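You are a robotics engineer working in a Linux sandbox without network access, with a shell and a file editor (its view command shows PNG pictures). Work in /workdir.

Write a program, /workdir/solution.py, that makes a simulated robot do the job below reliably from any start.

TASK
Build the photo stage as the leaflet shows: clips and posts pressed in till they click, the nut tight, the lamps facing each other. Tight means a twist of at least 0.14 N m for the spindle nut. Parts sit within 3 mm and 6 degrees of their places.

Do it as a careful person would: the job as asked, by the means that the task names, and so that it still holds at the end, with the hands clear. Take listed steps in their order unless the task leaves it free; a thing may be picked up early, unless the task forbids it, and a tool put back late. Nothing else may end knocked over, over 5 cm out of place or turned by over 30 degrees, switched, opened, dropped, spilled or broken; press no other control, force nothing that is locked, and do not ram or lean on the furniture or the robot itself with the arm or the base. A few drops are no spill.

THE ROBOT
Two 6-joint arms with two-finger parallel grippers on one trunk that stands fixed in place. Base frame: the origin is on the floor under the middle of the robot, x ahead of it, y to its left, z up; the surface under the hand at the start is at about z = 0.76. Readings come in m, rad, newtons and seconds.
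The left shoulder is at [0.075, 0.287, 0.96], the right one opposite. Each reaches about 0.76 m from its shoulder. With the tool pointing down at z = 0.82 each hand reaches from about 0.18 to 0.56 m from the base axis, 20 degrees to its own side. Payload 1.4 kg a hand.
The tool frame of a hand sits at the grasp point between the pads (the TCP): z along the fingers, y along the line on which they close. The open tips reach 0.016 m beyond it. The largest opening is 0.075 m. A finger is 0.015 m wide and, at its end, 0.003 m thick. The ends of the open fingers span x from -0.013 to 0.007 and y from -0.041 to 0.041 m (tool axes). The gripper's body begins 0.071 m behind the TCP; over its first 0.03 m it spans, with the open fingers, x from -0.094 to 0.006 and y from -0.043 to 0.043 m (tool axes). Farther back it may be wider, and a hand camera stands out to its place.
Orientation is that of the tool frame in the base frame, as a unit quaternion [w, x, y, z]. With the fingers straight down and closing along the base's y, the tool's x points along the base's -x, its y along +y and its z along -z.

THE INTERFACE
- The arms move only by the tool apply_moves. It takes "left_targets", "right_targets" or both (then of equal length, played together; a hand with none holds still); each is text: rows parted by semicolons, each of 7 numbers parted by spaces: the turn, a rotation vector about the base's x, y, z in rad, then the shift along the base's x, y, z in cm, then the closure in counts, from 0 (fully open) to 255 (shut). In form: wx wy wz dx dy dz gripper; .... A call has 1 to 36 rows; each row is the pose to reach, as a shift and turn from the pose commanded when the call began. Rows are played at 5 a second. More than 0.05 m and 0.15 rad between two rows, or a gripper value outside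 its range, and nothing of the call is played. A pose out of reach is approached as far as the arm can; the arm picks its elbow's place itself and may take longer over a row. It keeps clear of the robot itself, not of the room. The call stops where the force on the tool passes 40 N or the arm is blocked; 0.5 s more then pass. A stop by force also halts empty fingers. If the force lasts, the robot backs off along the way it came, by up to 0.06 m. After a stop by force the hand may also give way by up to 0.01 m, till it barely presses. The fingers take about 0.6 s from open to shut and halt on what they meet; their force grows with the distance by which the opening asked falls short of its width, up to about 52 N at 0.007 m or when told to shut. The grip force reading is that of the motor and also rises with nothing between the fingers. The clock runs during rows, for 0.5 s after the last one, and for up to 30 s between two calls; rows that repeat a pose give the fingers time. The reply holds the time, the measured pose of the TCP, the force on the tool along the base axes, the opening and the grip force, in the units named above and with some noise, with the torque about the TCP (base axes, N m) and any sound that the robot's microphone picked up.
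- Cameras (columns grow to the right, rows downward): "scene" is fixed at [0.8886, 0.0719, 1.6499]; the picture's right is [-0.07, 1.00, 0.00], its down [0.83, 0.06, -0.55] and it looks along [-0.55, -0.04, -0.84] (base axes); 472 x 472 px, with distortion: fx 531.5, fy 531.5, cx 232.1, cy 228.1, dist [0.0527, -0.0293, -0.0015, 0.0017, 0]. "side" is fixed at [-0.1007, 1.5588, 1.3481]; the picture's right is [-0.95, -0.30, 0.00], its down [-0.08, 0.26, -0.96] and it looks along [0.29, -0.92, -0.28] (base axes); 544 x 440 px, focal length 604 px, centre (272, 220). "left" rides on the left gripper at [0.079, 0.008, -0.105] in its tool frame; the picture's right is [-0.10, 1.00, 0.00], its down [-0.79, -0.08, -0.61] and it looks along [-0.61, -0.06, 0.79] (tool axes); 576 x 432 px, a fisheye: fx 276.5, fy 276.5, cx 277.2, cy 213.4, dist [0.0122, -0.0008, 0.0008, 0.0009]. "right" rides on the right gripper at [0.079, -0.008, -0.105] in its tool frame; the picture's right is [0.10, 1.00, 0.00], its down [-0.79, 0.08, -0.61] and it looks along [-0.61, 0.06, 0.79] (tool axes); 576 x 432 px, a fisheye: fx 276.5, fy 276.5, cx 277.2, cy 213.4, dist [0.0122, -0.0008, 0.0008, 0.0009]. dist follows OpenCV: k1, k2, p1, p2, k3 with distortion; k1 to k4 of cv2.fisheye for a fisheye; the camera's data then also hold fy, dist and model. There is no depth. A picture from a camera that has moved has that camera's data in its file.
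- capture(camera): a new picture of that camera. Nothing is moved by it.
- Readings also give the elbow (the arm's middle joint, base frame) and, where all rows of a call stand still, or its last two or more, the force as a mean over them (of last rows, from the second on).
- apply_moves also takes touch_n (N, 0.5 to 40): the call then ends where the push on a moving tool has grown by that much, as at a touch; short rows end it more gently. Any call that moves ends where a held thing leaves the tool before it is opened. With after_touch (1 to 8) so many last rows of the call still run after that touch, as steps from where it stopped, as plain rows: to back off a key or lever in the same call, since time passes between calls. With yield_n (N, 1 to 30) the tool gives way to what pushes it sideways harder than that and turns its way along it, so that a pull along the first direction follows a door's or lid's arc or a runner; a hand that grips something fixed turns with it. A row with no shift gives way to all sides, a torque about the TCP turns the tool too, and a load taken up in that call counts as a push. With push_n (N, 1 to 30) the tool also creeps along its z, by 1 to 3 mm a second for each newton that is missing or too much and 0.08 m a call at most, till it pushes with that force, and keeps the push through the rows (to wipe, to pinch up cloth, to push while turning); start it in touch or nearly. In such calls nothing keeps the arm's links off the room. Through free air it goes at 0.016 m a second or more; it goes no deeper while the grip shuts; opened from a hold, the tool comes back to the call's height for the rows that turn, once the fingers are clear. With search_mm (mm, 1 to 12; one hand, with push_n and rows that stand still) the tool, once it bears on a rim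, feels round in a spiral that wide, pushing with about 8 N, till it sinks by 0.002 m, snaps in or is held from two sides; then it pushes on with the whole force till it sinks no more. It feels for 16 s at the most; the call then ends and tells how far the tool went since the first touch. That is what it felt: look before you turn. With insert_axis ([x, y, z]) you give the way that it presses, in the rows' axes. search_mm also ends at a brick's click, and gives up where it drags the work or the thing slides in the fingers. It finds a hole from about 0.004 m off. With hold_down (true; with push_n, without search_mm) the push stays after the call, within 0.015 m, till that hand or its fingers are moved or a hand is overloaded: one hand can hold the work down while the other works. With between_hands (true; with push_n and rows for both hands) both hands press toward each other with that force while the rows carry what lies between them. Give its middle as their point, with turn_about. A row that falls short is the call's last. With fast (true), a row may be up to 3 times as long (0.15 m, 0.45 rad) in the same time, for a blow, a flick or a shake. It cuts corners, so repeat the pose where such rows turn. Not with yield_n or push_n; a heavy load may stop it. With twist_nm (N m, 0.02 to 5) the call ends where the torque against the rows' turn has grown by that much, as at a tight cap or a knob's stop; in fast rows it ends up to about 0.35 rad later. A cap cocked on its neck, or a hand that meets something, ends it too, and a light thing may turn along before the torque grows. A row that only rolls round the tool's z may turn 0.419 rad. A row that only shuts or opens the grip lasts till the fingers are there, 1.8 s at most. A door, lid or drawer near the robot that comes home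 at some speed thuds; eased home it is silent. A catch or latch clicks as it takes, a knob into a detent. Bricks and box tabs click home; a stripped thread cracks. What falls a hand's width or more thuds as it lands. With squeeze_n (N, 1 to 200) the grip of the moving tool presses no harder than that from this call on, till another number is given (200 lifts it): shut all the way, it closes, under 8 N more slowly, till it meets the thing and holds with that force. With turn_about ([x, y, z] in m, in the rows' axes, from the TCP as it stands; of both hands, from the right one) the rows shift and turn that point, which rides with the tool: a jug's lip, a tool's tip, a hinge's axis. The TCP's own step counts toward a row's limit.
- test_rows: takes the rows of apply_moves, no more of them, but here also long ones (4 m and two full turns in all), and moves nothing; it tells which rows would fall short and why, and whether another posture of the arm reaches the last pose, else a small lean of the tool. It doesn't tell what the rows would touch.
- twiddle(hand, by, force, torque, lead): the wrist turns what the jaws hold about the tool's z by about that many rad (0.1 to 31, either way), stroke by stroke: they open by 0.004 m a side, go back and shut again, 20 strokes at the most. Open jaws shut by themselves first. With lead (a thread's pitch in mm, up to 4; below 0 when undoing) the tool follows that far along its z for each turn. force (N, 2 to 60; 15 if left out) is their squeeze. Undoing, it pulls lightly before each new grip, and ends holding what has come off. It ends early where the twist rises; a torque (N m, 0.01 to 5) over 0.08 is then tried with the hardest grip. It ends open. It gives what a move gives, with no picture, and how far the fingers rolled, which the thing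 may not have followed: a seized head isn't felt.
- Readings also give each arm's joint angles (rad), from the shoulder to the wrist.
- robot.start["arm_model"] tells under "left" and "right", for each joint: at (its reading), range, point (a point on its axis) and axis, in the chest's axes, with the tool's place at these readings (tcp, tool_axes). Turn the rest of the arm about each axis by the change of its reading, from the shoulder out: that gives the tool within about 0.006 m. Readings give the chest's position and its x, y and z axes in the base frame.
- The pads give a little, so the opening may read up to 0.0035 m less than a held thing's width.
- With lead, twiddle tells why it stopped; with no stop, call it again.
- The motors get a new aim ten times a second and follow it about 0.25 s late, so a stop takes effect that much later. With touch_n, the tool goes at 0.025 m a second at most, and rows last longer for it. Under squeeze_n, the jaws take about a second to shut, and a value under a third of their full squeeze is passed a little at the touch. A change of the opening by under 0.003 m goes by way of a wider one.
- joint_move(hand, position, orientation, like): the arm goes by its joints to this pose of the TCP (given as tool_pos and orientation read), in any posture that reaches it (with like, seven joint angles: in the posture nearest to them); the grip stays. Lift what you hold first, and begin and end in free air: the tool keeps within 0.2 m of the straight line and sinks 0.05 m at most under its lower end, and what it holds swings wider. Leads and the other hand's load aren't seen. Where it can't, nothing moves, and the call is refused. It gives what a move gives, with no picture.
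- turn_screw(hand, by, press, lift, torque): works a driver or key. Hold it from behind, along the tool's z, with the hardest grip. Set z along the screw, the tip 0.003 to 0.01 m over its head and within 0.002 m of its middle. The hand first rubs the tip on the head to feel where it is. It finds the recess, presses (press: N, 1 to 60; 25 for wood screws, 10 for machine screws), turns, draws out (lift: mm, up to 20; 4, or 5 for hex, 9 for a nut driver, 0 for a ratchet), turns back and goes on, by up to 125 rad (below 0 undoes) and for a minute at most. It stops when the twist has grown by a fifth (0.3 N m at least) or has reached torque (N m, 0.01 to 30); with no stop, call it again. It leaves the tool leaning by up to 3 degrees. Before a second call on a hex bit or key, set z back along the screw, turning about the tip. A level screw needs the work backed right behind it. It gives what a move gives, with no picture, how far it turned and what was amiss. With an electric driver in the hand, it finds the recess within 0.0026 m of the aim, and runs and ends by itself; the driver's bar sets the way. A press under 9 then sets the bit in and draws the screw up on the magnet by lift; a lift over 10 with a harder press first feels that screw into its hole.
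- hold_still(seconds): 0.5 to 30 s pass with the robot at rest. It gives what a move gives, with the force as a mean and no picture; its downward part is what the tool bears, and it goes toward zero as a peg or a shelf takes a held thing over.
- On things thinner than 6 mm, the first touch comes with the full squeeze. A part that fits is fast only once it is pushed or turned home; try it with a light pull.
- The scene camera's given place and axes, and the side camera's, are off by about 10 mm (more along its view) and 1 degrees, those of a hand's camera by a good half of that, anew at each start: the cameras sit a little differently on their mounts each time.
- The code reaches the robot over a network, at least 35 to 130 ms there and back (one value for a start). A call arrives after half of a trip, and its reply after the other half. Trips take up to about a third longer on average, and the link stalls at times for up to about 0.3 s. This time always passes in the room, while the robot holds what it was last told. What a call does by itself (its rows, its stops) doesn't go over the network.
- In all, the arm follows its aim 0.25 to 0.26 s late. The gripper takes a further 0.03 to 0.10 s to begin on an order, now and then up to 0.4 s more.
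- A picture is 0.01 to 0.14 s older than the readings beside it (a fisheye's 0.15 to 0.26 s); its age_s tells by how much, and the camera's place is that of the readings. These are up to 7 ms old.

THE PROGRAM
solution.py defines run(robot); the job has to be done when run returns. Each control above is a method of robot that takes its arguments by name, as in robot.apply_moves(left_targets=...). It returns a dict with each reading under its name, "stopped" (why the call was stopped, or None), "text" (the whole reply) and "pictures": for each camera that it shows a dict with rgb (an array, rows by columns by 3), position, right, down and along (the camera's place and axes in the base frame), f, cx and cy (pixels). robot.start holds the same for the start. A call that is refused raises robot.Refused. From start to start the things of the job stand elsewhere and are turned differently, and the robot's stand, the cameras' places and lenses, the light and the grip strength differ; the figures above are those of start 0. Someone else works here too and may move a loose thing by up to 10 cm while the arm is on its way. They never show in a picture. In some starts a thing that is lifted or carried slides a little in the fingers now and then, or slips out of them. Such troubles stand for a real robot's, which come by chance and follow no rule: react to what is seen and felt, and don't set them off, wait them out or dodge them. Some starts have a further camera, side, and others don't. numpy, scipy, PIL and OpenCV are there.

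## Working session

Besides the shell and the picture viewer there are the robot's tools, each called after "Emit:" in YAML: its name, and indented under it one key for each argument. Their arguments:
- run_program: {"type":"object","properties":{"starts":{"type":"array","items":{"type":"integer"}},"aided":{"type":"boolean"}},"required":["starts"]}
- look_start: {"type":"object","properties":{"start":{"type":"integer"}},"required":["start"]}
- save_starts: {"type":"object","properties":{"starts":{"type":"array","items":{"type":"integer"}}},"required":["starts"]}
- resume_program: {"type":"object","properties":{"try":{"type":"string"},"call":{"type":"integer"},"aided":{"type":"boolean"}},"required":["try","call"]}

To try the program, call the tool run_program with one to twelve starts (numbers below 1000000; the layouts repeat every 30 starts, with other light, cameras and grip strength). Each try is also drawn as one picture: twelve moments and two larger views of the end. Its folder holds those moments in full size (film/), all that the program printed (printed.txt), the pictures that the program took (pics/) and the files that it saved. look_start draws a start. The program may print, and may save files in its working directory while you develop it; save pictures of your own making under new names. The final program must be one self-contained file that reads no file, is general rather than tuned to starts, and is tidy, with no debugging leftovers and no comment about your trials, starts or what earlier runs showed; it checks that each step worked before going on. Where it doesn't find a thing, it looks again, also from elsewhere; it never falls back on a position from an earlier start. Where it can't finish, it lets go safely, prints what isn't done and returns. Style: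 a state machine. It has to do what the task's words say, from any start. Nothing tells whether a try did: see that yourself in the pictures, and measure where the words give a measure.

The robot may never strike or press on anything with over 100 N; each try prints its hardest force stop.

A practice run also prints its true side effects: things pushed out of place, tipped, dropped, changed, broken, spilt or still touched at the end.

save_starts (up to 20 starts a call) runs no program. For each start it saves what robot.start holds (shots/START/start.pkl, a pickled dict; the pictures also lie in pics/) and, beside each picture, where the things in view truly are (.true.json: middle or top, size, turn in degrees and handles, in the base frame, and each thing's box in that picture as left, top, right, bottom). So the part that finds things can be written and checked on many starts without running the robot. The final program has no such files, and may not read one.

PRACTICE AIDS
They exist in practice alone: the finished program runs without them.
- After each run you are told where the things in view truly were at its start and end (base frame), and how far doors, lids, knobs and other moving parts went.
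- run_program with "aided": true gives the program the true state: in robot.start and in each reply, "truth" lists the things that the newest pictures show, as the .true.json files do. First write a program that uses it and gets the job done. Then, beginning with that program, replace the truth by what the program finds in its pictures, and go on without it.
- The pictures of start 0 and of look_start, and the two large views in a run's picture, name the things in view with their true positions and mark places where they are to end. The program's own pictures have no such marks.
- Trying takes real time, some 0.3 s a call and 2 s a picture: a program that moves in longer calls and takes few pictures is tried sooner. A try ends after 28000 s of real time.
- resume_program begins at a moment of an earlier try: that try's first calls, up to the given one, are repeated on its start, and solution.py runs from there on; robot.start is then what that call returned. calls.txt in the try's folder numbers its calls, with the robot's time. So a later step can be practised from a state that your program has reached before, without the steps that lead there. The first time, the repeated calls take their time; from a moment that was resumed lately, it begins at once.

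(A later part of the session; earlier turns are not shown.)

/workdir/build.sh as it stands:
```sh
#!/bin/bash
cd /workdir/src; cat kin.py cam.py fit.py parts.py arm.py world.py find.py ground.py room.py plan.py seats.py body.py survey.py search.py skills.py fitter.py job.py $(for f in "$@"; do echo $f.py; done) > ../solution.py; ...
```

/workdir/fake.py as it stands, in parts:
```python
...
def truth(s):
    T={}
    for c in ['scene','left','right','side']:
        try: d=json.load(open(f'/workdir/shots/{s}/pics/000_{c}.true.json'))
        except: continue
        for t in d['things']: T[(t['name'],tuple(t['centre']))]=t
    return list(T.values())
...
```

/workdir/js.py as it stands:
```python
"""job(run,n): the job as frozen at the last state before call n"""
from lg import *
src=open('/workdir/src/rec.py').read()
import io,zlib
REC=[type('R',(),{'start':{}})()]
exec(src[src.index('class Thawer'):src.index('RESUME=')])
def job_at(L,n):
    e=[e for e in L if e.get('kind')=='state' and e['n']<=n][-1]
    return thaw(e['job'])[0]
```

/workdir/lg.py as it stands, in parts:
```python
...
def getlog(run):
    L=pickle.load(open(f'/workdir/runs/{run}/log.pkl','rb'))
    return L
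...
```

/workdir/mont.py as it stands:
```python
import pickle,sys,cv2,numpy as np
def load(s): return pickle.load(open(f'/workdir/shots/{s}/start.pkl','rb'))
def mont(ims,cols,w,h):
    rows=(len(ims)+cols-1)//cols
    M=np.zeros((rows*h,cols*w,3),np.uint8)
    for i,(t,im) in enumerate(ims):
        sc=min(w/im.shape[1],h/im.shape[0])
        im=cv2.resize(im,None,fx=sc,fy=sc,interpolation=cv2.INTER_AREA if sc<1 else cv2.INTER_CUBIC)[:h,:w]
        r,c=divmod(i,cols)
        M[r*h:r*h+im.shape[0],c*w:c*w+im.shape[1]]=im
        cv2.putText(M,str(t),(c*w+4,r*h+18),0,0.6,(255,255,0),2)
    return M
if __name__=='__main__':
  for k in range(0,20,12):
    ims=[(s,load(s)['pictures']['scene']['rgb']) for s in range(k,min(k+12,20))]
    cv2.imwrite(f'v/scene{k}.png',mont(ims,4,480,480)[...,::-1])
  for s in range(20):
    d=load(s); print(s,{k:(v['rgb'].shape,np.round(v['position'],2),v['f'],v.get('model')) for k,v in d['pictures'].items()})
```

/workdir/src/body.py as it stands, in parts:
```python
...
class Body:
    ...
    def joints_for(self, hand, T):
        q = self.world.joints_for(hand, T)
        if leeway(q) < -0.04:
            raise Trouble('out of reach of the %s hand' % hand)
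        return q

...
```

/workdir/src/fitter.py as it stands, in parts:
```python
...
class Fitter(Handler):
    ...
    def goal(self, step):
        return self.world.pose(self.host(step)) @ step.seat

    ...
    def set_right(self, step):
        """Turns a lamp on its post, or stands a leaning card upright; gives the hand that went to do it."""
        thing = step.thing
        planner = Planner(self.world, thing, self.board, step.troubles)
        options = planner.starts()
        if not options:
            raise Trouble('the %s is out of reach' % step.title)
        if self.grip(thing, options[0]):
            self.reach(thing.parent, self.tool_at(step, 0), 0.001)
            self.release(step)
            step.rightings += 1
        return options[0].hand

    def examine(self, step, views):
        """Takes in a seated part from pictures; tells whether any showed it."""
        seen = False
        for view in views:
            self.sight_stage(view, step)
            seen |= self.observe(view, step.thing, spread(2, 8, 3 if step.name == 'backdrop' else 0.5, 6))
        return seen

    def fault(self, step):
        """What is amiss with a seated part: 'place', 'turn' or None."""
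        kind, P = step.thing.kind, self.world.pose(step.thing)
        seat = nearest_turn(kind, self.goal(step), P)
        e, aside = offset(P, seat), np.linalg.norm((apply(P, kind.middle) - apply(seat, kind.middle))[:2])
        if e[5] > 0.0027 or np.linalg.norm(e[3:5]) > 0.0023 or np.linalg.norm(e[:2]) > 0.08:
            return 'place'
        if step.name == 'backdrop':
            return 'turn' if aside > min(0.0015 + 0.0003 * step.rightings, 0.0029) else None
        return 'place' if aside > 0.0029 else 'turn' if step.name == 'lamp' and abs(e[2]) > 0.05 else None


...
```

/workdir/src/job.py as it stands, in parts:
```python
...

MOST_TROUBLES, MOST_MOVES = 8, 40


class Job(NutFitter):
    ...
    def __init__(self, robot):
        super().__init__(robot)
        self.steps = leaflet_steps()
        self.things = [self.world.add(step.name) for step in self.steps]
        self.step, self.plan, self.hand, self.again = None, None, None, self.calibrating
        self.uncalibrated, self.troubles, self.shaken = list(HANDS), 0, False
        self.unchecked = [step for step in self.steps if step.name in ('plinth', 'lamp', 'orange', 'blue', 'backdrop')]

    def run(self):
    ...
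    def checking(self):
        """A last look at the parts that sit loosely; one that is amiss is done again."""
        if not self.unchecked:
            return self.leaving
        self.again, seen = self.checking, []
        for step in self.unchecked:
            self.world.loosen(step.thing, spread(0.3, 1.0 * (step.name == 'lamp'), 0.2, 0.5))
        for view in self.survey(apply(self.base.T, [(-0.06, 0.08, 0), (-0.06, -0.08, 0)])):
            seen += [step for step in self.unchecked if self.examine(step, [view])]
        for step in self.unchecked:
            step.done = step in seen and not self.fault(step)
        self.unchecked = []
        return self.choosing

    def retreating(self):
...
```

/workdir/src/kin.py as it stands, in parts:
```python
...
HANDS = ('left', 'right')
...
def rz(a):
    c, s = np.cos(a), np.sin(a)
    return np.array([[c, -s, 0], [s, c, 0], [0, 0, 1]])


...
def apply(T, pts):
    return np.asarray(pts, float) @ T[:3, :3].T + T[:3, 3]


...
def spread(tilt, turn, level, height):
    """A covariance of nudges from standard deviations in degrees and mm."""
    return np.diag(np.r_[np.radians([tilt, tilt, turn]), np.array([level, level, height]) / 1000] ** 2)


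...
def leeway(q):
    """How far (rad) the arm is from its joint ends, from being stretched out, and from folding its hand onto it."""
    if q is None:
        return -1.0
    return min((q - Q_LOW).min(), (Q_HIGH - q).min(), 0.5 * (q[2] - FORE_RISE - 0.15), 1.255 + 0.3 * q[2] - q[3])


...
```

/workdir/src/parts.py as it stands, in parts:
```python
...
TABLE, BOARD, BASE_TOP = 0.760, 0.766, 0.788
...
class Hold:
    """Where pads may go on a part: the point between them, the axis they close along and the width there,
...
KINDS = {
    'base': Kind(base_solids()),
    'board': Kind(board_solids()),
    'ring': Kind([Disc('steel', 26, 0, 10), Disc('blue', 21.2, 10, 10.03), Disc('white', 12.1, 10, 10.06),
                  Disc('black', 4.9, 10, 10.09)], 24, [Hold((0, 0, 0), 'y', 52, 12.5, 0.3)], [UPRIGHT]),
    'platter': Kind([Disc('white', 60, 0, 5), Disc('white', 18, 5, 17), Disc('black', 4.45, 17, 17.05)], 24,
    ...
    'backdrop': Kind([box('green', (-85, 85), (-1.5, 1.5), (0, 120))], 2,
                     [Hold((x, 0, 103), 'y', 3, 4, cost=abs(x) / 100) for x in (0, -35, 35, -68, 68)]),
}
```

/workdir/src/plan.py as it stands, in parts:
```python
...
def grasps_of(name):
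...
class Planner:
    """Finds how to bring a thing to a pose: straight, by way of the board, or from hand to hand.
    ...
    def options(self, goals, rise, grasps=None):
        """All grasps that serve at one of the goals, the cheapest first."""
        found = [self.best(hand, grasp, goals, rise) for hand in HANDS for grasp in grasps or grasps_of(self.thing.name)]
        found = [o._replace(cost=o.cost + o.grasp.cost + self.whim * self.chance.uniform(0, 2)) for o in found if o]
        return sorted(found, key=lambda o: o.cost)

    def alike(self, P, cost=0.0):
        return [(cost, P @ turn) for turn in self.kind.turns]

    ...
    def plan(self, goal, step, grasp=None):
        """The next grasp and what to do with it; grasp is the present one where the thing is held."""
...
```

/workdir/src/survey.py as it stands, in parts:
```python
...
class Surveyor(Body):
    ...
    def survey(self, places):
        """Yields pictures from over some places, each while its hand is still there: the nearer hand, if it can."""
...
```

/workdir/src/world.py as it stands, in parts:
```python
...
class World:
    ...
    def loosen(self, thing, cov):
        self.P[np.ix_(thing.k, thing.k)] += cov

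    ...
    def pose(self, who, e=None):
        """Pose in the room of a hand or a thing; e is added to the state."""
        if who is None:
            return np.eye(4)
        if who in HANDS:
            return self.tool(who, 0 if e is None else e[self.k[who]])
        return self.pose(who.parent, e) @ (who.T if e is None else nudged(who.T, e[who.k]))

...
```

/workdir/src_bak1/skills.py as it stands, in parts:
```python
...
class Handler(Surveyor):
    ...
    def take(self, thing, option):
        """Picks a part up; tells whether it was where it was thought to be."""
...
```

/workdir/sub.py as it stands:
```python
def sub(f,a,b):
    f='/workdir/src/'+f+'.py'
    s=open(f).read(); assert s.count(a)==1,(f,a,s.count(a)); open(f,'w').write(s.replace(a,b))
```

```bash
cd /workdir; cat > y4.py <<'E'
from js import *
from fake import truth
np.set_printoptions(precision=3,suppress=True,linewidth=200)
L=getlog('020_start68'); job=job_at(L,977); st=job.steps[-1]; th=st.thing
K=KINDS['backdrop']; print(th.kind is K)
K.holds=K.holds+[Hold((x,0,z),'y',3,4,cost=abs(x)/100) for x,z in ((18,103),(18,109),(35,110),(50,110))]
grasps_of.cache_clear()
for n in (None,8,22,1):
    if n is not None:
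        tr=truth(n)
        b=[t for t in tr if t['name']=='stage base'][0]; job.base.T=pose(rz(np.radians(b['yaw']+90)),b['centre'][:2]+[.788])
        b=[t for t in tr if 'backdrop' in t['name']][0]; th.T=pose(rz(np.radians(b['yaw'])),b['centre'][:2]+[BOARD]); job.board.T=th.T@pose(None,[-.055,-.293,0])
    pl=Planner(job.world,th,job.board); print('==',n,job.goal(st)[:3,3])
    for o in pl.options(pl.alike(job.goal(st)),st.rise)[:12]:
        T=o.pose@o.grasp.T; q=job.world.joints_for(o.hand,T)
        print(o.hand,'%.2f'%o.cost,o.grasp.point*1000,'z',T[:3,2],'q',q,'lee %.2f'%leeway(q))
    p=pl.plan(job.goal(st),st); print(p.way,p.take.hand,p.take.cost,p.take.grasp.point,p.then.cost,p.then.grasp.point,p.then.pose[:3,3],p.then.pose[:3,2])
E
./py y4.py; grep -n "backdrop" runs/020_start84/trace.txt | grep -v match | cut -c1-220 | head -40
```

```text
True
== None [0.547 0.212 0.794]
left 1.12 [  0.   0. 103.] z [ 0.01  -0.56  -0.829] q [ 0.083  0.976  0.903  1.258 -0.629  1.47 ] lee 0.26
left 1.23 [  0.   0. 103.] z [ 0.008 -0.47  -0.883] q [ 0.056  0.957  0.886  1.27  -0.525  1.505] lee 0.25
right 1.56 [-35.   0. 103.] z [-0.019  0.997 -0.07 ] q [ 0.556  1.238  0.911 -0.485  0.983  0.053] lee 0.26
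left 1.56 [-35.   0. 103.] z [ 0.007 -0.375 -0.927] q [-0.045  0.937  0.876  1.253 -0.421  1.615] lee 0.24
left 1.57 [ 18.   0. 103.] z [ 0.015 -0.829 -0.559] q [ 0.015  0.943  0.904  1.242 -1.016 -1.589] lee 0.26
left 1.58 [ 18.   0. 103.] z [ 0.014 -0.766 -0.642] q [-0.015  0.927  0.888  1.238 -0.911 -1.543] lee 0.25
right 1.67 [-68.   0. 103.] z [-0.018  0.985 -0.174] q [ 0.516  1.125  1.005 -0.248  1.005  0.244] lee 0.31
right 1.68 [-68.   0. 103.] z [-0.019  0.997 -0.07 ] q [ 0.506  1.155  1.082 -0.56   1.033  0.066] lee 0.35
right 1.70 [-35.   0. 103.] z [-0.018  0.985 -0.174] q [ 0.566  1.221  0.818 -0.183  0.958  0.214] lee 0.21
left 1.77 [ 18.   0. 109.] z [ 0.015 -0.829 -0.559] q [ 0.015  0.942  0.882  1.265 -1.016 -1.589] lee 0.25
right 1.83 [-68.   0. 103.] z [-0.018  0.961 -0.276] q [0.529 1.136 0.867 0.059 0.958 0.394] lee 0.24
left 1.85 [-68.   0. 103.] z [ 0.007 -0.375 -0.927] q [-0.112  0.944  0.864  1.231 -0.42   1.688] lee 0.24
seat left 0.538247019175216 [0.018 0.    0.103] 1.401921048456635 [0.018 0.    0.103] [0.547 0.212 0.794] [0.    0.001 1.   ]
== 8 [0.558 0.2   0.794]
right 1.54 [-35.   0. 103.] z [ 0.     0.998 -0.07 ] q [ 0.532  1.234  0.922 -0.491  0.988  0.054] lee 0.27
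right 1.66 [-35.   0. 103.] z [ 0.     0.985 -0.174] q [ 0.542  1.215  0.831 -0.189  0.963  0.217] lee 0.22
right 1.66 [-68.   0. 103.] z [ 0.     0.985 -0.174] q [ 0.492  1.122  1.014 -0.25   1.01   0.248] lee 0.31
right 1.67 [-68.   0. 103.] z [ 0.     0.998 -0.07 ] q [ 0.482  1.152  1.089 -0.564  1.038  0.068] lee 0.35
right 1.80 [-68.   0. 103.] z [ 0.     0.961 -0.276] q [0.505 1.131 0.876 0.058 0.963 0.399] lee 0.24
right 1.91 [-35.   0. 103.] z [0.    0.999 0.035] q [ 0.525  1.294  0.939 -0.771  0.994 -0.12 ] lee 0.27
right 2.04 [-68.   0. 103.] z [0.    0.999 0.035] q [ 0.475  1.22   1.101 -0.865  1.044 -0.129] lee 0.36
right 2.32 [-35.   0. 103.] z [ 0.     0.961 -0.276] q [0.553 1.25  0.648 0.132 0.92  0.357] lee 0.13
right 2.65 [-68.   0. 103.] z [ 0.     0.927 -0.375] q [0.519 1.191 0.658 0.367 0.902 0.519] lee 0.13
air left 0.2119892463932781 [0.    0.    0.103] 1.5446368084175184 [ 0.035 -0.     0.103] [ 0.423 -0.151  0.967] [-0.689  0.627  0.365]
== 22 [0.598 0.071 0.794]
right 1.31 [-35.   0. 103.] z [ 0.017  0.997 -0.07 ] q [ 0.299  1.132  1.117 -0.506  1.202  0.138] lee 0.33
right 1.33 [-35.   0. 103.] z [ 0.017  0.985 -0.174] q [ 0.31   1.105  1.015 -0.094  1.162  0.401] lee 0.31
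right 1.58 [-68.   0. 103.] z [ 0.017  0.985 -0.174] q [ 0.253  1.061  1.081 -0.039  1.211  0.484] lee 0.32
right 1.60 [-35.   0. 103.] z [ 0.017  0.961 -0.276] q [0.324 1.128 0.847 0.263 1.098 0.594] lee 0.23
right 1.61 [-68.   0. 103.] z [ 0.017  0.997 -0.07 ] q [ 0.242  1.089  1.196 -0.501  1.258  0.18 ] lee 0.28
right 1.69 [-35.   0. 103.] z [0.017 0.999 0.035] q [ 0.291  1.22   1.122 -0.926  1.209 -0.173] lee 0.33
right 1.70 [-68.   0. 103.] z [ 0.017  0.961 -0.276] q [0.268 1.084 0.915 0.325 1.14  0.687] lee 0.26
right 1.99 [-68.   0. 103.] z [0.017 0.999 0.035] q [ 0.234  1.189  1.199 -0.998  1.266 -0.2  ] lee 0.27
right 2.47 [-68.   0. 103.] z [ 0.016  0.927 -0.375] q [0.285 1.143 0.711 0.62  1.055 0.816] lee 0.16
left 2.64 [ 35.   0. 110.] z [-0.017 -0.99  -0.139] q [-0.043  1.414  0.556  0.958 -1.471  1.711] lee 0.06
left 2.64 [ 35.   0. 103.] z [-0.017 -0.99  -0.139] q [-0.043  1.429  0.554  0.945 -1.471  1.711] lee 0.06
air left 0.2119892463932781 [0.    0.    0.103] 1.3111128276809327 [ 0.035 -0.     0.103] [ 0.423 -0.151  0.967] [-0.689  0.627  0.365]
== 1 [0.558 0.15  0.794]
left 1.20 [  0.   0. 103.] z [-0.    -0.559 -0.829] q [-0.044  1.013  0.833  1.216 -0.632  1.6  ] lee 0.22
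left 1.20 [ 18.   0. 109.] z [-0.    -0.883 -0.469] q [-0.084  0.96   0.903  1.073 -1.117 -1.419] lee 0.26
left 1.24 [ 18.   0. 103.] z [-0.    -0.719 -0.695] q [ 0.035  1.06   0.863  1.206 -0.841  1.496] lee 0.24
right 1.24 [-35.   0. 103.] z [ 0.     0.985 -0.174] q [ 0.465  1.083  1.087 -0.268  1.035  0.266] lee 0.35
left 1.26 [ 18.   0. 103.] z [-0.    -0.829 -0.559] q [-0.11   0.963  0.87   1.097 -1.01  -1.401] lee 0.24
right 1.28 [-35.   0. 103.] z [ 0.     0.998 -0.07 ] q [ 0.455  1.118  1.159 -0.592  1.065  0.076] lee 0.38
right 1.29 [-35.   0. 103.] z [ 0.     0.961 -0.276] q [0.478 1.087 0.96  0.041 0.986 0.424] lee 0.28
left 1.31 [  0.   0. 103.] z [-0.    -0.829 -0.559] q [-0.075  0.978  0.841  1.164 -1.014 -1.463] lee 0.23
left 1.34 [ 18.   0. 109.] z [-0.    -0.788 -0.616] q [ 0.051  1.085  0.857  1.217 -0.944  1.463] lee 0.23
left 1.37 [ 18.   0. 103.] z [-0.    -0.643 -0.766] q [ 0.015  1.037  0.845  1.223 -0.736  1.527] lee 0.23
left 1.38 [ 18.   0. 109.] z [-0.    -0.829 -0.559] q [-0.11   0.963  0.847  1.12  -1.01  -1.401] lee 0.23
left 1.40 [ 18.   0. 109.] z [-0.    -0.719 -0.695] q [ 0.035  1.055  0.847  1.226 -0.841  1.496] lee 0.23
seat left 0.6208070965292531 [0.018 0.    0.103] 1.084957735148662 [0.018 0.    0.103] [0.558 0.15  0.794] [0. 0. 1.]
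117:78 163   found backdrop 1.21 [0.7582 0.2287 0.8264] z [-0.0115 -0.0224  0.9997] x [ 0.7208 -0.6931 -0.0073]
1705:1230 2274 == planning backdrop wall 4448 cpu 133 mem 240
1706:1230 2274 [1230] plan ([ 0.6052 -0.0299  0.7943],backdrop,None) -> Plan(Opt(left 1.17 w3 z[ 0.6961 -0.6601 -0.2825] at [0.7589 0.2301 0.7664]), air, Opt(right 0.36 w3 z[ 0.6463  0.6919 -0.3219] at [ 0.5403 -0.0447  
1707:1230 2274 == taking backdrop wall 4449 cpu 133 mem 240
1708:1230 2274   [1230] peep_pose (left,backdrop,[0.7297 0.2547 0.9158]) -> [0.7297 0.2547 0.9158] 
1714:1239 2291   [1237] close_on (backdrop,left,Grasp) -> True width 2.3 of 3.0
1715:1239 2291 [1230] grip (backdrop,Opt(left 1.17 w3 z[ 0.6961 -0.6601 -0.2825] at [0.7589 0.2301 0.7664])) -> True 
1716:1240 2294 == planning backdrop wall 4491 cpu 134 mem 240
1717:1240 2294 [1240] plan ([ 0.6051 -0.0297  0.7943],backdrop,Grasp) -> Plan(Opt(left 0.00 w3 z[ 0.6802 -0.668  -0.3019] at [0.7609 0.2282 0.8064]), air, Opt(right 0.36 w3 z[ 0.6468  0.6911 -0.3225] at [ 0.5414 -0.0443 
1718:1240 2294 == handing_over backdrop wall 4492 cpu 134 mem 240
1758:1261 2341   [1259] close_on (backdrop,right,Grasp) -> False width 8.9 of 3.0
1759:1263 2344 [1240] hand_over (backdrop,Opt(right 0.36 w3 z[ 0.6468  0.6911 -0.3225] at [ 0.5414 -0.0443  0.9313])) RAISED Trouble('the right hand did not get the backdrop')
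1760:1263 2344 TROUBLE the right hand did not get the backdrop
1761:1263 2344 == retreating backdrop wall 4619 cpu 136 mem 240
1762:1264 2345 == planning backdrop wall 4621 cpu 136 mem 240
1763:1264 2345 [1264] plan ([ 0.6051 -0.0297  0.7943],backdrop,Grasp) -> Plan(Opt(left 0.00 w3 z[ 0.0233 -0.9613 -0.2744] at [ 0.5395 -0.0292  0.929 ]), air, Opt(right 0.88 w3 z[ 0.6893  0.6304 -0.357 ] at [ 0.5415 -0.02
1764:1264 2345 == handing_over backdrop wall 4622 cpu 137 mem 240
1804:1284 2382   [1282] close_on (backdrop,right,Grasp) -> True width 2.6 of 3.0
1805:1286 2385 [1264] hand_over (backdrop,Opt(right 0.88 w3 z[ 0.6893  0.6304 -0.357 ] at [ 0.5415 -0.0274  0.934 ])) -> None 
1806:1286 2385 == planning backdrop wall 4716 cpu 138 mem 240
1807:1286 2385 [1286] plan ([ 0.6051 -0.0297  0.7943],backdrop,Grasp) -> Plan(Opt(right 0.00 w3 z[ 0.706   0.5871 -0.396 ] at [ 0.5361 -0.0472  0.9301]), seat, Opt(right 0.28 w3 z[ 0.4843  0.5023 -0.7163] at [ 0.6051 -0.
1808:1286 2385 == seating backdrop wall 4716 cpu 138 mem 240
1825:1290 2396   [1288] sight (backdrop,(right)) -> None | off deg [ 0.3 -0.7  0.1] mm [-0.1  2.4 59.2]
1827:1292 2404   [1291] watch (left,backdrop,0.015) -> True 
1828:1301 2417   [1292] aim_at (backdrop,(0,0),0.001) -> 0.001302 | off deg [ 0.2 -0.9  0.3] mm [ 1.9  1.  30. ]
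1859:1305 2419   [1301] sight (backdrop,(right,left)) -> None | off deg [-1.3  0.5  0.1] mm [ 0.7 -0.4 28. ]
1860:1324 2446   [1305] aim_at (backdrop,(0,0),0.0004) -> 0.001052 | off deg [-1.5 -0.3  0.2] mm [ 4.2  1.  30.6]
1862:1325 2448   [1324] land (backdrop,(0,0)) -> None | off deg [-2.1  1.4  0.3] mm [-0.1 -0.1 12.8]
1864:1326 2451   [1325] enter (backdrop) -> True | off deg [-2.4  1.9  0.2] mm [-2.4 -1.2  4.1]
1869:1330 2462   [1326] slide_home (backdrop) -> True | off deg [-0.7  0.5 -0.3] mm [4.7 4.9 2.8]
1900:1335 2466     [1331] sight (backdrop,(right,left)) -> None | off deg [ 0.1  0.  -0.7] mm [5.5 4.4 0.3]
1932:1345 2476     [1341] sight (backdrop,(right,left)) -> None | off deg [ 0.6 -0.2 -0.2] mm [1.1 0.3 1.1]
1933:1345 2476   [1330] centre (backdrop,(right,left)) -> None 
1934:1345 2476 [1286] insert (backdrop) -> None | off deg [ 0.6 -0.2 -0.2] mm [1.1 0.3 1.1]
1935:1348 2481 == verifying backdrop wall 4939 cpu 147 mem 240
1943:1350 2481 [1348] examine (backdrop,map) -> True 
1944:1350 2481 [1350] fault (backdrop) -> None 
1945:1350 2481 [1350] fault (backdrop) -> None 
1946:1350 2481 == finishing backdrop wall 4944 cpu 147 mem 240
1947:1350 2481 == choosing backdrop wall 4944 cpu 147 mem 240
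```

```bash
cd /workdir; cat > ed.py <<'E'
from sub import sub
sub('parts',"for x in (0, -35, 35, -68, 68)]","for x in (0, 18, -35, 35, -68, 68)]")
sub('fitter','''        """Turns a lamp on its post, or stands a leaning card upright; gives the hand that went to do it."""''',
'''        """Turns a lamp on its post, or centres the card and stands it upright; gives the hand that went to do it."""''')
sub('fitter',"""        if e[5] > 0.0027 or np.linalg.norm(e[3:5]) > 0.0023 or np.linalg.norm(e[:2]) > 0.08:
""","""        astray = abs(e[3:] @ seat[:3, 1]) if step.name == 'backdrop' else np.linalg.norm(e[3:5])
        if e[5] > 0.0027 or astray > 0.0023 or np.linalg.norm(e[:2]) > 0.08:
""")
sub('job',"MOST_TROUBLES, MOST_MOVES = 8, 40\n","MOST_TROUBLES, MOST_MOVES, MOST_CHECKS = 8, 40, 4\nALONG_CLIPS = np.diag([0, 0, 0, 0, 0.002, 0]) ** 2\n")
sub('job',"""        self.uncalibrated, self.troubles, self.shaken = list(HANDS), 0, False
        self.unchecked = [step for step in self.steps if step.name in ('plinth', 'lamp', 'orange', 'blue', 'backdrop')]
""","""        self.uncalibrated, self.troubles, self.checks, self.shaken = list(HANDS), 0, 0, False
""")
sub('job','''        """A last look at the parts that sit loosely; one that is amiss is done again."""
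        if not self.unchecked:
            return self.leaving
        self.again, seen = self.checking, []
        for step in self.unchecked:
            self.world.loosen(step.thing, spread(0.3, 1.0 * (step.name == 'lamp'), 0.2, 0.5))
        for view in self.survey(apply(self.base.T, [(-0.06, 0.08, 0), (-0.06, -0.08, 0)])):
            seen += [step for step in self.unchecked if self.examine(step, [view])]
        for step in self.unchecked:
            step.done = step in seen and not self.fault(step)
        self.unchecked = []
        return self.choosing
''','''        """A look at the parts that sit loosely; one that is amiss is done again, and all are then looked at anew."""
        self.again, self.checks, seen = self.checking, self.checks + 1, []
        if self.checks > MOST_CHECKS:
            return self.leaving
        loose = [step for step in self.steps if step.name in ('plinth', 'lamp', 'orange', 'blue', 'backdrop')]
        for step in loose:
            play = spread(0.3, 1.0 * (step.name == 'lamp'), 0.2, 0.5) + ALONG_CLIPS * (step.name == 'backdrop')
            self.world.loosen(step.thing, play)
        for view in self.survey(apply(self.base.T, [(-0.06, 0.08, 0), (-0.06, -0.08, 0)])):
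            seen += [step for step in loose if self.examine(step, [view])]
        for step in loose:
            step.done = step in seen and not self.fault(step)
        return self.leaving if all(step.done for step in loose) else self.choosing
''')
E
python ed.py; grep -n unchecked src/*.py; ./build.sh rec; (OMP_NUM_THREADS=1 python fake.py 8 > /tmp/o8.txt 2>&1 &) ; (OMP_NUM_THREADS=1 python fake.py 21 > /tmp/o21.txt 2>&1 &); 
a=$(grep -n "== planning right clip" runs/020_start68/trace.txt | head -1 | cut -d: -f1); b=$(grep -n "== finishing right clip" runs/020_start68/trace.txt | head -1 | cut -d: -f1); sed -n ${a},${b}p runs/020_start68/trace.txt | grep -v "match\|way_to\|look \|peep_pose\|== " | cut -c1-210 | head -120
```

```text
460 927 [460] plan ([0.5479 0.1572 0.7772],right clip,None) -> Plan(Opt(right 2.53 w30 z[ 0.6556  0.188  -0.7314] rough at [ 0.5853 -0.0395  0.77  ]), board, Opt(right 0.27 w30 z[-0.4102  0.5319 -0.7409] rough 
465 936   [464] reach (right,[ 0.5962 -0.0428  0.7853]) -> 0.001736 | off deg [-1.3 90.2 -1.2] mm [  38.1 -196.2   -6.4] strain [0. 0. 0. 0. 0. 0.]
467 940   [465] close_on (clip,right,Grasp) -> True width 23.9 of 29.7
467 940 [460] grip (clip,Opt(right 2.53 w30 z[ 0.6556  0.188  -0.7314] rough at [ 0.5853 -0.0395  0.77  ])) -> True 
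468 942 [468] plan ([0.5478 0.157  0.7772],right clip,Grasp) -> Plan(Opt(right 0.00 w30 z[ 0.6375  0.1988 -0.7443] rough at [ 0.5854 -0.0401  0.8102]), board, Opt(right 0.28 w30 z[ 0.0281  0.6756 -0.7368] rough
470 952   [469] reach (right,[0.3518 0.0617 0.7984],0.003) -> 0.001679 | off deg [-54.9  77.   53.5] mm [-202.  -105.9    5.7] strain [0.15 0.   0.   0.   0.   0.  ]
471 953   [470] touch_down (right,[0.3518 0.0617 0.7914]) -> None | off deg [-55.   77.3  53.7] mm [-202.7 -105.8   -3.6] strain [ 0.14  0.    0.16 -0.04  0.    0.  ]
474 957 [468] put_down (clip,[0.3446 0.0523 0.7759]) -> None 
475 962   [474] park (left) -> None 
479 974   [478] park (right) -> None 
482 980   [482] park (right) -> None 
485 984   found clip 1.07 [0.3529 0.0713 0.7759] z [0.0807 0.9967 0.    ] x [-0.9967  0.0807  0.    ]
485 984 [474] seek (clip,[0.5478 0.157  0.7772],0) -> None 
485 984 [485] plan ([0.5476 0.1567 0.7772],right clip,None) -> Plan(Opt(left 0.40 w24 z[-0.0028 -0.0348 -0.9994] at [0.3515 0.0544 0.7759]), board, Opt(left 0.02 w24 z[ 0.     -0.0349 -0.9994] at [ 0.3075 -0.05
491 998   [490] reach (left,[0.3538 0.0813 0.7881]) -> 0.0007988 | off deg [-65.9  70.2  65.2] mm [-196.  -102.7   -1.4] strain [-0.15  0.    0.    0.    0.04  0.  ]
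493 1001   [491] close_on (clip,left,Grasp) -> True width 23.4 of 24.0
493 1001 [485] grip (clip,Opt(left 0.40 w24 z[-0.0028 -0.0348 -0.9994] at [0.3515 0.0544 0.7759])) -> True 
494 1003 [494] plan ([0.5476 0.1568 0.7772],right clip,Grasp) -> Plan(Opt(left 0.00 w24 z[ 0.0025 -0.0222 -0.9998] at [0.3513 0.0555 0.8178]), board, Opt(left 0.03 w24 z[ 0.0263 -0.0313 -0.9992] at [0.3148 0.12
498 1010   [497] reach (left,[0.297  0.1508 0.7953],0.003) -> 0.001876 | off deg [-38.3 -84.2 -39.7] mm [-234.   -26.     6.1] strain [0. 0. 0. 0. 0. 0.]
500 1013   [498] touch_down (left,[0.297  0.1508 0.7883]) -> None | off deg [-38.4 -84.3 -39.9] mm [-233.6  -27.1   -0.4] strain [ 0.    1.16  0.   -0.12  0.    0.  ]
503 1017 [494] put_down (clip,[0.3148 0.1293 0.7759]) -> None 
503 1017 [503] plan ([0.5476 0.1568 0.7772],right clip,None) -> Plan(Opt(left 0.40 w24 z[-0.0448  0.0534 -0.9976] at [0.314  0.1297 0.7759]), board, Opt(left 0.02 w24 z[-0.0687 -0.0121 -0.9976] at [0.3206 0.145
508 1026   [507] reach (left,[0.2965 0.1501 0.7881]) -> 0.001114 | off deg [-38.  -83.7 -40.5] mm [-234.5  -26.6   -1.4] strain [-0.01  0.    0.23  0.    0.01  0.  ]
510 1029   [508] close_on (clip,left,Grasp) -> True width 23.6 of 24.0
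510 1029 [503] grip (clip,Opt(left 0.40 w24 z[-0.0448  0.0534 -0.9976] at [0.314  0.1297 0.7759])) -> True 
511 1031 [511] plan ([0.5477 0.1567 0.7772],right clip,Grasp) -> Plan(Opt(left 0.00 w24 z[-0.0454  0.0708 -0.9965] at [0.3141 0.1315 0.8182]), board, Opt(left 0.14 w24 z[-0.0692  0.0122 -0.9975] at [0.3206 0.13
516 1038   [515] reach (left,[0.2944 0.144  0.794 ],0.003) -> 0.002146 | off deg [ -7.3 -90.3  -8.3] mm [-225.5  -17.2    7.4] strain [0.   0.02 0.   0.   0.   0.  ]
517 1040   [516] touch_down (left,[0.2944 0.144  0.787 ]) -> None | off deg [ -7.1 -89.9  -8.4] mm [-226.2  -17.2   -1.5] strain [ 0.  0.  0. -0.  0.  0.]
520 1044 [511] put_down (clip,[0.3206 0.1394 0.7759]) -> None 
520 1044 [520] plan ([0.5477 0.1567 0.7772],right clip,None) -> Plan(Opt(left 0.40 w24 z[-0.0687  0.0121 -0.9976] at [0.3215 0.1395 0.7759]), board, Opt(left 0.18 w24 z[-0.0604 -0.0349 -0.9976] at [0.3186 0.150
527 1055   [524] reach (left,[0.2951 0.1445 0.7881]) -> 0.00137 | off deg [ -7.1 -89.4  -8.8] mm [-227.   -16.7   -1.3] strain [0. 0. 0. 0. 0. 0.]
529 1058   [527] close_on (clip,left,Grasp) -> True width 23.5 of 24.0
529 1058 [520] grip (clip,Opt(left 0.40 w24 z[-0.0687  0.0121 -0.9976] at [0.3215 0.1395 0.7759])) -> True 
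530 1061 [530] plan ([0.5477 0.1567 0.7773],right clip,Grasp) -> Plan(Opt(left 0.00 w24 z[-0.0767  0.0167 -0.9969] at [0.3217 0.1413 0.8219]), board, Opt(left 0.09 w24 z[ 0.0645  0.0373 -0.9972] at [ 0.3531 -0.
535 1072   [533] reach (left,[ 0.3776 -0.0457  0.7948],0.003) -> 0.002376 | off deg [-24.1  87.4  22.3] mm [-194.9 -218.3    4.3] strain [0.13 0.   0.   0.   0.   0.  ]
536 1074   [535] touch_down (left,[ 0.3776 -0.0457  0.7878]) -> None | off deg [-24.2  87.6  22.6] mm [-195.9 -216.2   -2.9] strain [0. 0. 0. 0. 0. 0.]
539 1078 [530] put_down (clip,[ 0.3531 -0.0599  0.776 ]) -> None 
539 1078 [539] plan ([0.5477 0.1567 0.7773],right clip,None) -> Plan(Opt(left 0.40 w24 z[ 0.0302  0.0174 -0.9994] at [ 0.3518 -0.0595  0.776 ]), board, Opt(left 0.00 w24 z[-0.0302 -0.0174 -0.9994] at [0.3813 0.
545 1095   [544] reach (left,[ 0.3746 -0.0462  0.7878]) -> 0.001722 | off deg [-24.   87.6  22.5] mm [-196.3 -216.1   -1.4] strain [0.07 0.   0.   0.   0.   0.  ]
547 1098   [545] close_on (clip,left,Grasp) -> True width 23.6 of 24.0
547 1098 [539] grip (clip,Opt(left 0.40 w24 z[ 0.0302  0.0174 -0.9994] at [ 0.3518 -0.0595  0.776 ])) -> True 
548 1100 [548] plan ([0.5478 0.1567 0.7773],right clip,Grasp) -> Plan(Opt(left 0.00 w24 z[ 0.0249  0.0177 -0.9995] at [ 0.3524 -0.0578  0.8185]), board, Opt(left 0.17 w24 z[ 0.0228  0.0271 -0.9994] at [0.3395 0
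552 1108   [551] reach (left,[0.3559 0.0748 0.7944],0.003) -> 0.0005614 | off deg [-39.2  83.1  38.3] mm [-208.  -100.9    5.5] strain [ 0.01  0.    0.14 -0.    0.    0.  ]
553 1109   [552] touch_down (left,[0.3559 0.0748 0.7874]) -> None | off deg [-39.6  83.5  38.6] mm [-209.1 -100.7   -1.8] strain [ 0.    0.    0.   -0.05  0.    0.  ]
556 1114 [548] put_down (clip,[0.3395 0.0553 0.7759]) -> None 
556 1114 [556] plan ([0.5478 0.1567 0.7773],right clip,None) -> Plan(Opt(left 0.40 w24 z[-0.0224 -0.0267 -0.9994] at [0.3386 0.056  0.7759]), board, Opt(left 0.01 w24 z[-0.0302 -0.0174 -0.9994] at [ 0.3531 -0.0
562 1132   [561] reach (left,[0.3552 0.0757 0.788 ]) -> 0.000639 | off deg [-40.   83.2  38.3] mm [-210.1 -102.2   -1.2] strain [0. 0. 0. 0. 0. 0.]
564 1135   [562] close_on (clip,left,Grasp) -> True width 23.3 of 24.0
564 1135 [556] grip (clip,Opt(left 0.40 w24 z[-0.0224 -0.0267 -0.9994] at [0.3386 0.056  0.7759])) -> True 
565 1137 [565] plan ([0.5478 0.1568 0.7773],right clip,Grasp) -> Plan(Opt(left 0.00 w24 z[-0.0225 -0.0264 -0.9994] at [0.3373 0.055  0.8187]), board, Opt(left 0.10 w24 z[ 0.0223 -0.0266 -0.9994] at [0.3148 0.12
569 1145   [568] reach (left,[0.2973 0.1504 0.7936],0.003) -> 0.002172 | off deg [-38.2 -84.5 -39.5] mm [-230.9  -27.     6.4] strain [0. 0. 0. 0. 0. 0.]
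570 1146   [569] touch_down (left,[0.2973 0.1504 0.7866]) -> None | off deg [-37.9 -84.1 -39.6] mm [-232.1  -26.4   -1.1] strain [ 0.    0.    0.29 -0.07  0.    0.  ]
573 1150 [565] put_down (clip,[0.3148 0.1293 0.7759]) -> None 
573 1150 [573] plan ([0.5478 0.1568 0.7773],right clip,None) -> Plan(Opt(left 0.40 w24 z[ 0.0224 -0.0267 -0.9994] at [0.3158 0.1304 0.7759]), board, Opt(left 0.01 w24 z[ 0.0119 -0.0328 -0.9994] at [ 0.3724 -0.0
578 1160   [577] reach (left,[0.2977 0.1514 0.7879]) -> 0.000729 | off deg [-37.9 -84.2 -39.4] mm [-232.3  -26.2   -1.4] strain [0. 0. 0. 0. 0. 0.]
580 1162   [578] close_on (clip,left,Grasp) -> True width 23.4 of 24.0
580 1162 [573] grip (clip,Opt(left 0.40 w24 z[ 0.0224 -0.0267 -0.9994] at [0.3158 0.1304 0.7759])) -> True 
581 1165 [581] plan ([0.5479 0.1568 0.7773],right clip,Grasp) -> Plan(Opt(left 0.00 w24 z[ 0.0276 -0.0259 -0.9993] at [0.3152 0.1311 0.8197]), board, Opt(left 0.02 w24 z[-0.0253 -0.0301 -0.9992] at [0.2929 0.12
585 1173   [584] reach (left,[0.3115 0.1514 0.7954],0.003) -> 0.001638 | off deg [-39.9  83.2  38.1] mm [-255.   -28.7    6.7] strain [ 0.    0.    0.    0.    0.   -0.01]
586 1174   [585] touch_down (left,[0.3115 0.1514 0.7884]) -> None | off deg [-39.7  83.4  38.3] mm [-255.8  -25.9   -1.8] strain [ 0.    0.28  0.   -0.01  0.    0.  ]
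589 1179 [581] put_down (clip,[0.2929 0.1293 0.7759]) -> None 
589 1179 [589] plan ([0.5479 0.1568 0.7773],right clip,None) -> Plan(Opt(left 0.40 w24 z[ 0.0224  0.0267 -0.9994] at [0.2921 0.1309 0.7759]), board, Opt(left 0.06 w24 z[ 0.0302 -0.0174 -0.9994] at [0.3519 0.017
595 1196   [594] reach (left,[0.3092 0.1522 0.7881]) -> 0.000808 | off deg [-39.4  83.1  37.8] mm [-255.9  -24.7   -1.3] strain [0. 0. 0. 0. 0. 0.]
597 1198   [595] close_on (clip,left,Grasp) -> True width 23.8 of 24.0
597 1198 [589] grip (clip,Opt(left 0.40 w24 z[ 0.0224  0.0267 -0.9994] at [0.2921 0.1309 0.7759])) -> True 
598 1201 [598] plan ([0.5479 0.1567 0.7773],right clip,Grasp) -> Plan(Opt(left 0.00 w24 z[ 0.0287  0.0289 -0.9992] at [0.2915 0.1341 0.8194]), board, Opt(left 0.09 w24 z[ 0.0295  0.0171 -0.9994] at [0.2891 0.13
602 1206   [601] reach (left,[0.3115 0.1467 0.7946],0.003) -> 0.001485 | off deg [-24.5  87.9  22.6] mm [-259.1  -24.3    5.5] strain [0. 0. 0. 0. 0. 0.]
603 1208   [602] touch_down (left,[0.3115 0.1467 0.7876]) -> None | off deg [-24.2  87.7  22.9] mm [-259.6  -23.2   -1.8] strain [ 0.    0.    0.07 -0.06  0.    0.  ]
606 1212 [598] put_down (clip,[0.2891 0.1339 0.7759]) -> None 
606 1212 [606] plan ([0.5479 0.1567 0.7773],right clip,None) -> Plan(Opt(left 0.40 w24 z[ 0.0302  0.0174 -0.9994] at [0.2882 0.1335 0.7759]), board, Opt(left 0.00 w24 z[-0.     -0.0349 -0.9994] at [0.3504 0.085
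611 1220   [610] reach (left,[0.3106 0.1471 0.7881]) -> 0.0006605 | off deg [-24.   87.3  22.7] mm [-260.3  -22.8   -1.3] strain [0. 0. 0. 0. 0. 0.]
613 1223   [611] close_on (clip,left,Grasp) -> True width 22.9 of 24.0
613 1223 [606] grip (clip,Opt(left 0.40 w24 z[ 0.0302  0.0174 -0.9994] at [0.2882 0.1335 0.7759])) -> True 
614 1226 [614] plan ([0.5479 0.1567 0.7772],right clip,Grasp) -> Plan(Opt(left 0.00 w24 z[ 0.0287  0.0197 -0.9994] at [0.287  0.1341 0.8197]), board, Opt(left 0.02 w24 z[ 0.0286 -0.0165 -0.9995] at [ 0.2928 -0.
618 1234   [617] reach (left,[ 0.3146 -0.0416  0.7954],0.003) -> 0.001737 | off deg [ 22.6  88.3 -24.8] mm [-255.4 -187.     7. ] strain [0.   0.   0.15 0.   0.01 0.  ]
619 1236   [618] touch_down (left,[ 0.3146 -0.0416  0.7884]) -> None | off deg [ 22.7  88.3 -24.3] mm [-256.3 -186.3   -1.9] strain [ 0.    0.    0.   -0.02  0.    0.  ]
622 1240 [614] put_down (clip,[ 0.2928 -0.0291  0.776 ]) -> None 
622 1240 [622] plan ([0.5479 0.1567 0.7772],right clip,None) -> Plan(Opt(right 0.40 w24 z[ 0.0302 -0.0174 -0.9994] at [ 0.2916 -0.0296  0.776 ]), board, Opt(right 0.08 w24 z[ 0.0119  0.0328 -0.9994] at [ 0.3608
623 1251   [622] park (left) -> None 
629 1264   [627] reach (right,[ 0.3158 -0.0423  0.7881]) -> 0.0008523 | off deg [ 22.4  87.8 -24. ] mm [-255.1 -185.8   -1.3] strain [0.   0.   0.17 0.   0.   0.  ]
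631 1267   [629] close_on (clip,right,Grasp) -> True width 23.4 of 24.0
631 1267 [622] grip (clip,Opt(right 0.40 w24 z[ 0.0302 -0.0174 -0.9994] at [ 0.2916 -0.0296  0.776 ])) -> True 
632 1269 [632] plan ([0.5478 0.1566 0.7772],right clip,Grasp) -> Plan(Opt(right 0.00 w24 z[ 0.0359 -0.0223 -0.9991] at [ 0.2926 -0.0299  0.8212]), board, Opt(right 0.08 w24 z[ 0.0317 -0.0183 -0.9993] at [ 0.353
637 1276   [635] reach (right,[ 0.3751 -0.0554  0.7958],0.003) -> 0.001917 | off deg [ 22.9  87.9 -24.3] mm [-193.  -199.6    6.6] strain [0.07 0.   0.   0.   0.   0.  ]
638 1277   [637] touch_down (right,[ 0.3751 -0.0554  0.7888]) -> None | off deg [ 22.7  88.1 -24.6] mm [-196.1 -200.7   -1.3] strain [ 0.    0.    0.   -0.02  0.    0.  ]
641 1282 [632] put_down (clip,[ 0.3531 -0.0429  0.776 ]) -> None 
641 1282 [641] plan ([0.5478 0.1566 0.7772],right clip,None) -> Plan(Opt(right 0.40 w24 z[ 0.0302 -0.0174 -0.9994] at [ 0.3517 -0.0441  0.776 ]), board, Opt(right 0.05 w24 z[ 0.0224  0.0267 -0.9994] at [ 0.3569
646 1291   [645] reach (right,[ 0.3744 -0.0573  0.788 ]) -> 0.001516 | off deg [ 22.7  87.7 -24.3] mm [-196.4 -200.7   -1.3] strain [ 0.    0.    0.73 -0.03 -0.   -0.01]
648 1294   [646] close_on (clip,right,Grasp) -> True width 23.2 of 24.0
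648 1294 [641] grip (clip,Opt(right 0.40 w24 z[ 0.0302 -0.0174 -0.9994] at [ 0.3517 -0.0441  0.776 ])) -> True 
649 1296 [649] plan ([0.5478 0.1566 0.7773],right clip,Grasp) -> Plan(Opt(right 0.00 w24 z[ 0.0327 -0.0194 -0.9993] at [ 0.3525 -0.0447  0.8181]), board, Opt(right 0.02 w24 z[ 0.026  -0.0046 -0.9997] at [ 0.351
653 1302   [652] reach (right,[ 0.3767 -0.0528  0.7945],0.003) -> 0.001733 | off deg [ 6.9 90.1 -8.5] mm [-198.3 -205.7    6.5] strain [0. 0. 0. 0. 0. 0.]
654 1303   [653] touch_down (right,[ 0.3767 -0.0528  0.7875]) -> None | off deg [ 6.7 90.1 -8.5] mm [-198.  -205.9   -1.7] strain [ 0.    0.    0.   -0.03  0.   -0.  ]
657 1307 [649] put_down (clip,[ 0.3511 -0.0484  0.776 ]) -> None 
657 1307 [657] plan ([0.5478 0.1566 0.7773],right clip,None) -> Plan(Opt(right 0.40 w24 z[-0.0687  0.0121 -0.9976] at [ 0.3498 -0.0493  0.776 ]), board, Opt(right 0.07 w24 z[-0.0239  0.0655 -0.9976] at [ 0.362 
663 1317   [662] reach (right,[ 0.376  -0.0544  0.7879]) -> 0.001055 | off deg [ 6.3 89.9 -8. ] mm [-199.4 -206.7   -1.3] strain [0. 0. 0. 0. 0. 0.]
665 1321   [663] close_on (clip,right,Grasp) -> True width 23.4 of 24.0
665 1321 [657] grip (clip,Opt(right 0.40 w24 z[-0.0687  0.0121 -0.9976] at [ 0.3498 -0.0493  0.776 ])) -> True 
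666 1323 [666] plan ([0.5479 0.1567 0.7773],right clip,Grasp) -> Plan(Opt(right 0.00 w24 z[-0.0642  0.0115 -0.9979] at [ 0.3488 -0.0525  0.8194]), board, Opt(right 0.02 w24 z[-0.0447  0.0532 -0.9976] at [ 0.356
671 1330   [670] reach (right,[ 0.3748 -0.0594  0.7947],0.003) -> 0.001402 | off deg [ 38.4  83.7 -39.8] mm [-190.1 -194.8    6.7] strain [-0.01  0.    0.    0.    0.01  0.  ]
672 1332   [671] touch_down (right,[ 0.3748 -0.0594  0.7877]) -> None | off deg [ 38.2  84.1 -39.5] mm [-191.  -195.5   -0.8] strain [0.   0.09 0.   0.   0.   0.  ]
675 1336 [666] put_down (clip,[ 0.3569 -0.0383  0.776 ]) -> None 
675 1336 [675] plan ([0.5479 0.1567 0.7773],right clip,None) -> Plan(Opt(right 0.72 w24 z[-0.3594  0.4284 -0.829 ] at [ 0.357  -0.0388  0.776 ]), board, Opt(right 0.58 w24 z[ 0.      0.829  -0.5592] at [ 0.3075
684 1350   [679] reach (right,[ 0.3758 -0.0613  0.7829]) -> 0.002211 | off deg [ 37.5  84.2 -39. ] mm [-192.1 -195.    -1.1] strain [ 0.    0.72  0.06 -0.12 -0.    0.  ]
686 1353   [684] close_on (clip,right,Grasp) -> True width 23.3 of 24.0
686 1353 [675] grip (clip,Opt(right 0.72 w24 z[-0.3594  0.4284 -0.829 ] at [ 0.357  -0.0388  0.776 ])) -> True 
687 1355 [687] plan ([0.548  0.1567 0.7772],right clip,Grasp) -> Plan(Opt(right 0.00 w24 z[-0.365   0.4207 -0.8305] at [ 0.3554 -0.0397  0.8197]), board, Opt(right 0.58 w24 z[-0.      0.827  -0.5621] at [ 0.307
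691 1365   [690] reach (right,[ 0.3075 -0.0457  0.8039],0.003) -> 0.0006384 | off deg [ 0.1 -0.1 89.2] mm [-241.  -194.2   -4.4] strain [0. 0. 0. 0. 0. 0.]
693 1368   [691] touch_down (right,[ 0.3075 -0.0457  0.7969]) -> None | off deg [ 0.6 -0.4 88.6] mm [-239.8 -192.5  -10.2] strain [ 0.    1.06  0.    0.   -0.    0.12]
696 1372 [687] put_down (clip,[ 0.3075 -0.0376  0.766 ]) -> None 
696 1372 [696] plan ([0.548  0.1567 0.7772],right clip,None) -> Plan(Opt(left 0.06 w24 z[-0.     -0.342  -0.9397] at [ 0.3081 -0.0357  0.766 ]), seat, Opt(left 0.08 w24 z[ 0.3418  0.0057 -0.9398] at [0.548  0.1
697 1380   [696] park (right) -> None 
702 1392   [701] reach (left,[ 0.3062 -0.0348  0.7995]) -> 0.0002715 | off deg [-0.6  0.8 88.6] mm [-242.  -194.9  -11.2] strain [0. 0. 0. 0. 0. 0.]
704 1395   [702] close_on (clip,left,Grasp) -> True width 23.4 of 24.0
704 1395 [696] grip (clip,Opt(left 0.06 w24 z[-0.     -0.342  -0.9397] at [ 0.3081 -0.0357  0.766 ])) -> True 
705 1397 [705] plan ([0.5481 0.1569 0.7772],right clip,Grasp) -> Plan(Opt(left 0.00 w24 z[-0.006  -0.361  -0.9326] at [ 0.3058 -0.0364  0.8087]), seat, Opt(left 0.06 w24 z[ 0.3441  0.0058 -0.9389] at [0.5481 0.
709 1404   [707] sight (right clip,(left)) -> None | off deg [-0.8 -0.3 -0.3] mm [ 5.  -5.1 54. ]
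711 1413   [710] watch (right,right clip,0.015) -> True 
712 1414   [711] aim_at (right clip,(0,0),0.001) -> 0.0007009 | off deg [-0.4 -1.4  0.1] mm [ 3.  -2.1 22.9]
716 1416   [712] sight (right clip,(left,right)) -> None | off deg [-0.4 -1.   0.4] mm [ 1.9 -0.9 23. ]
```

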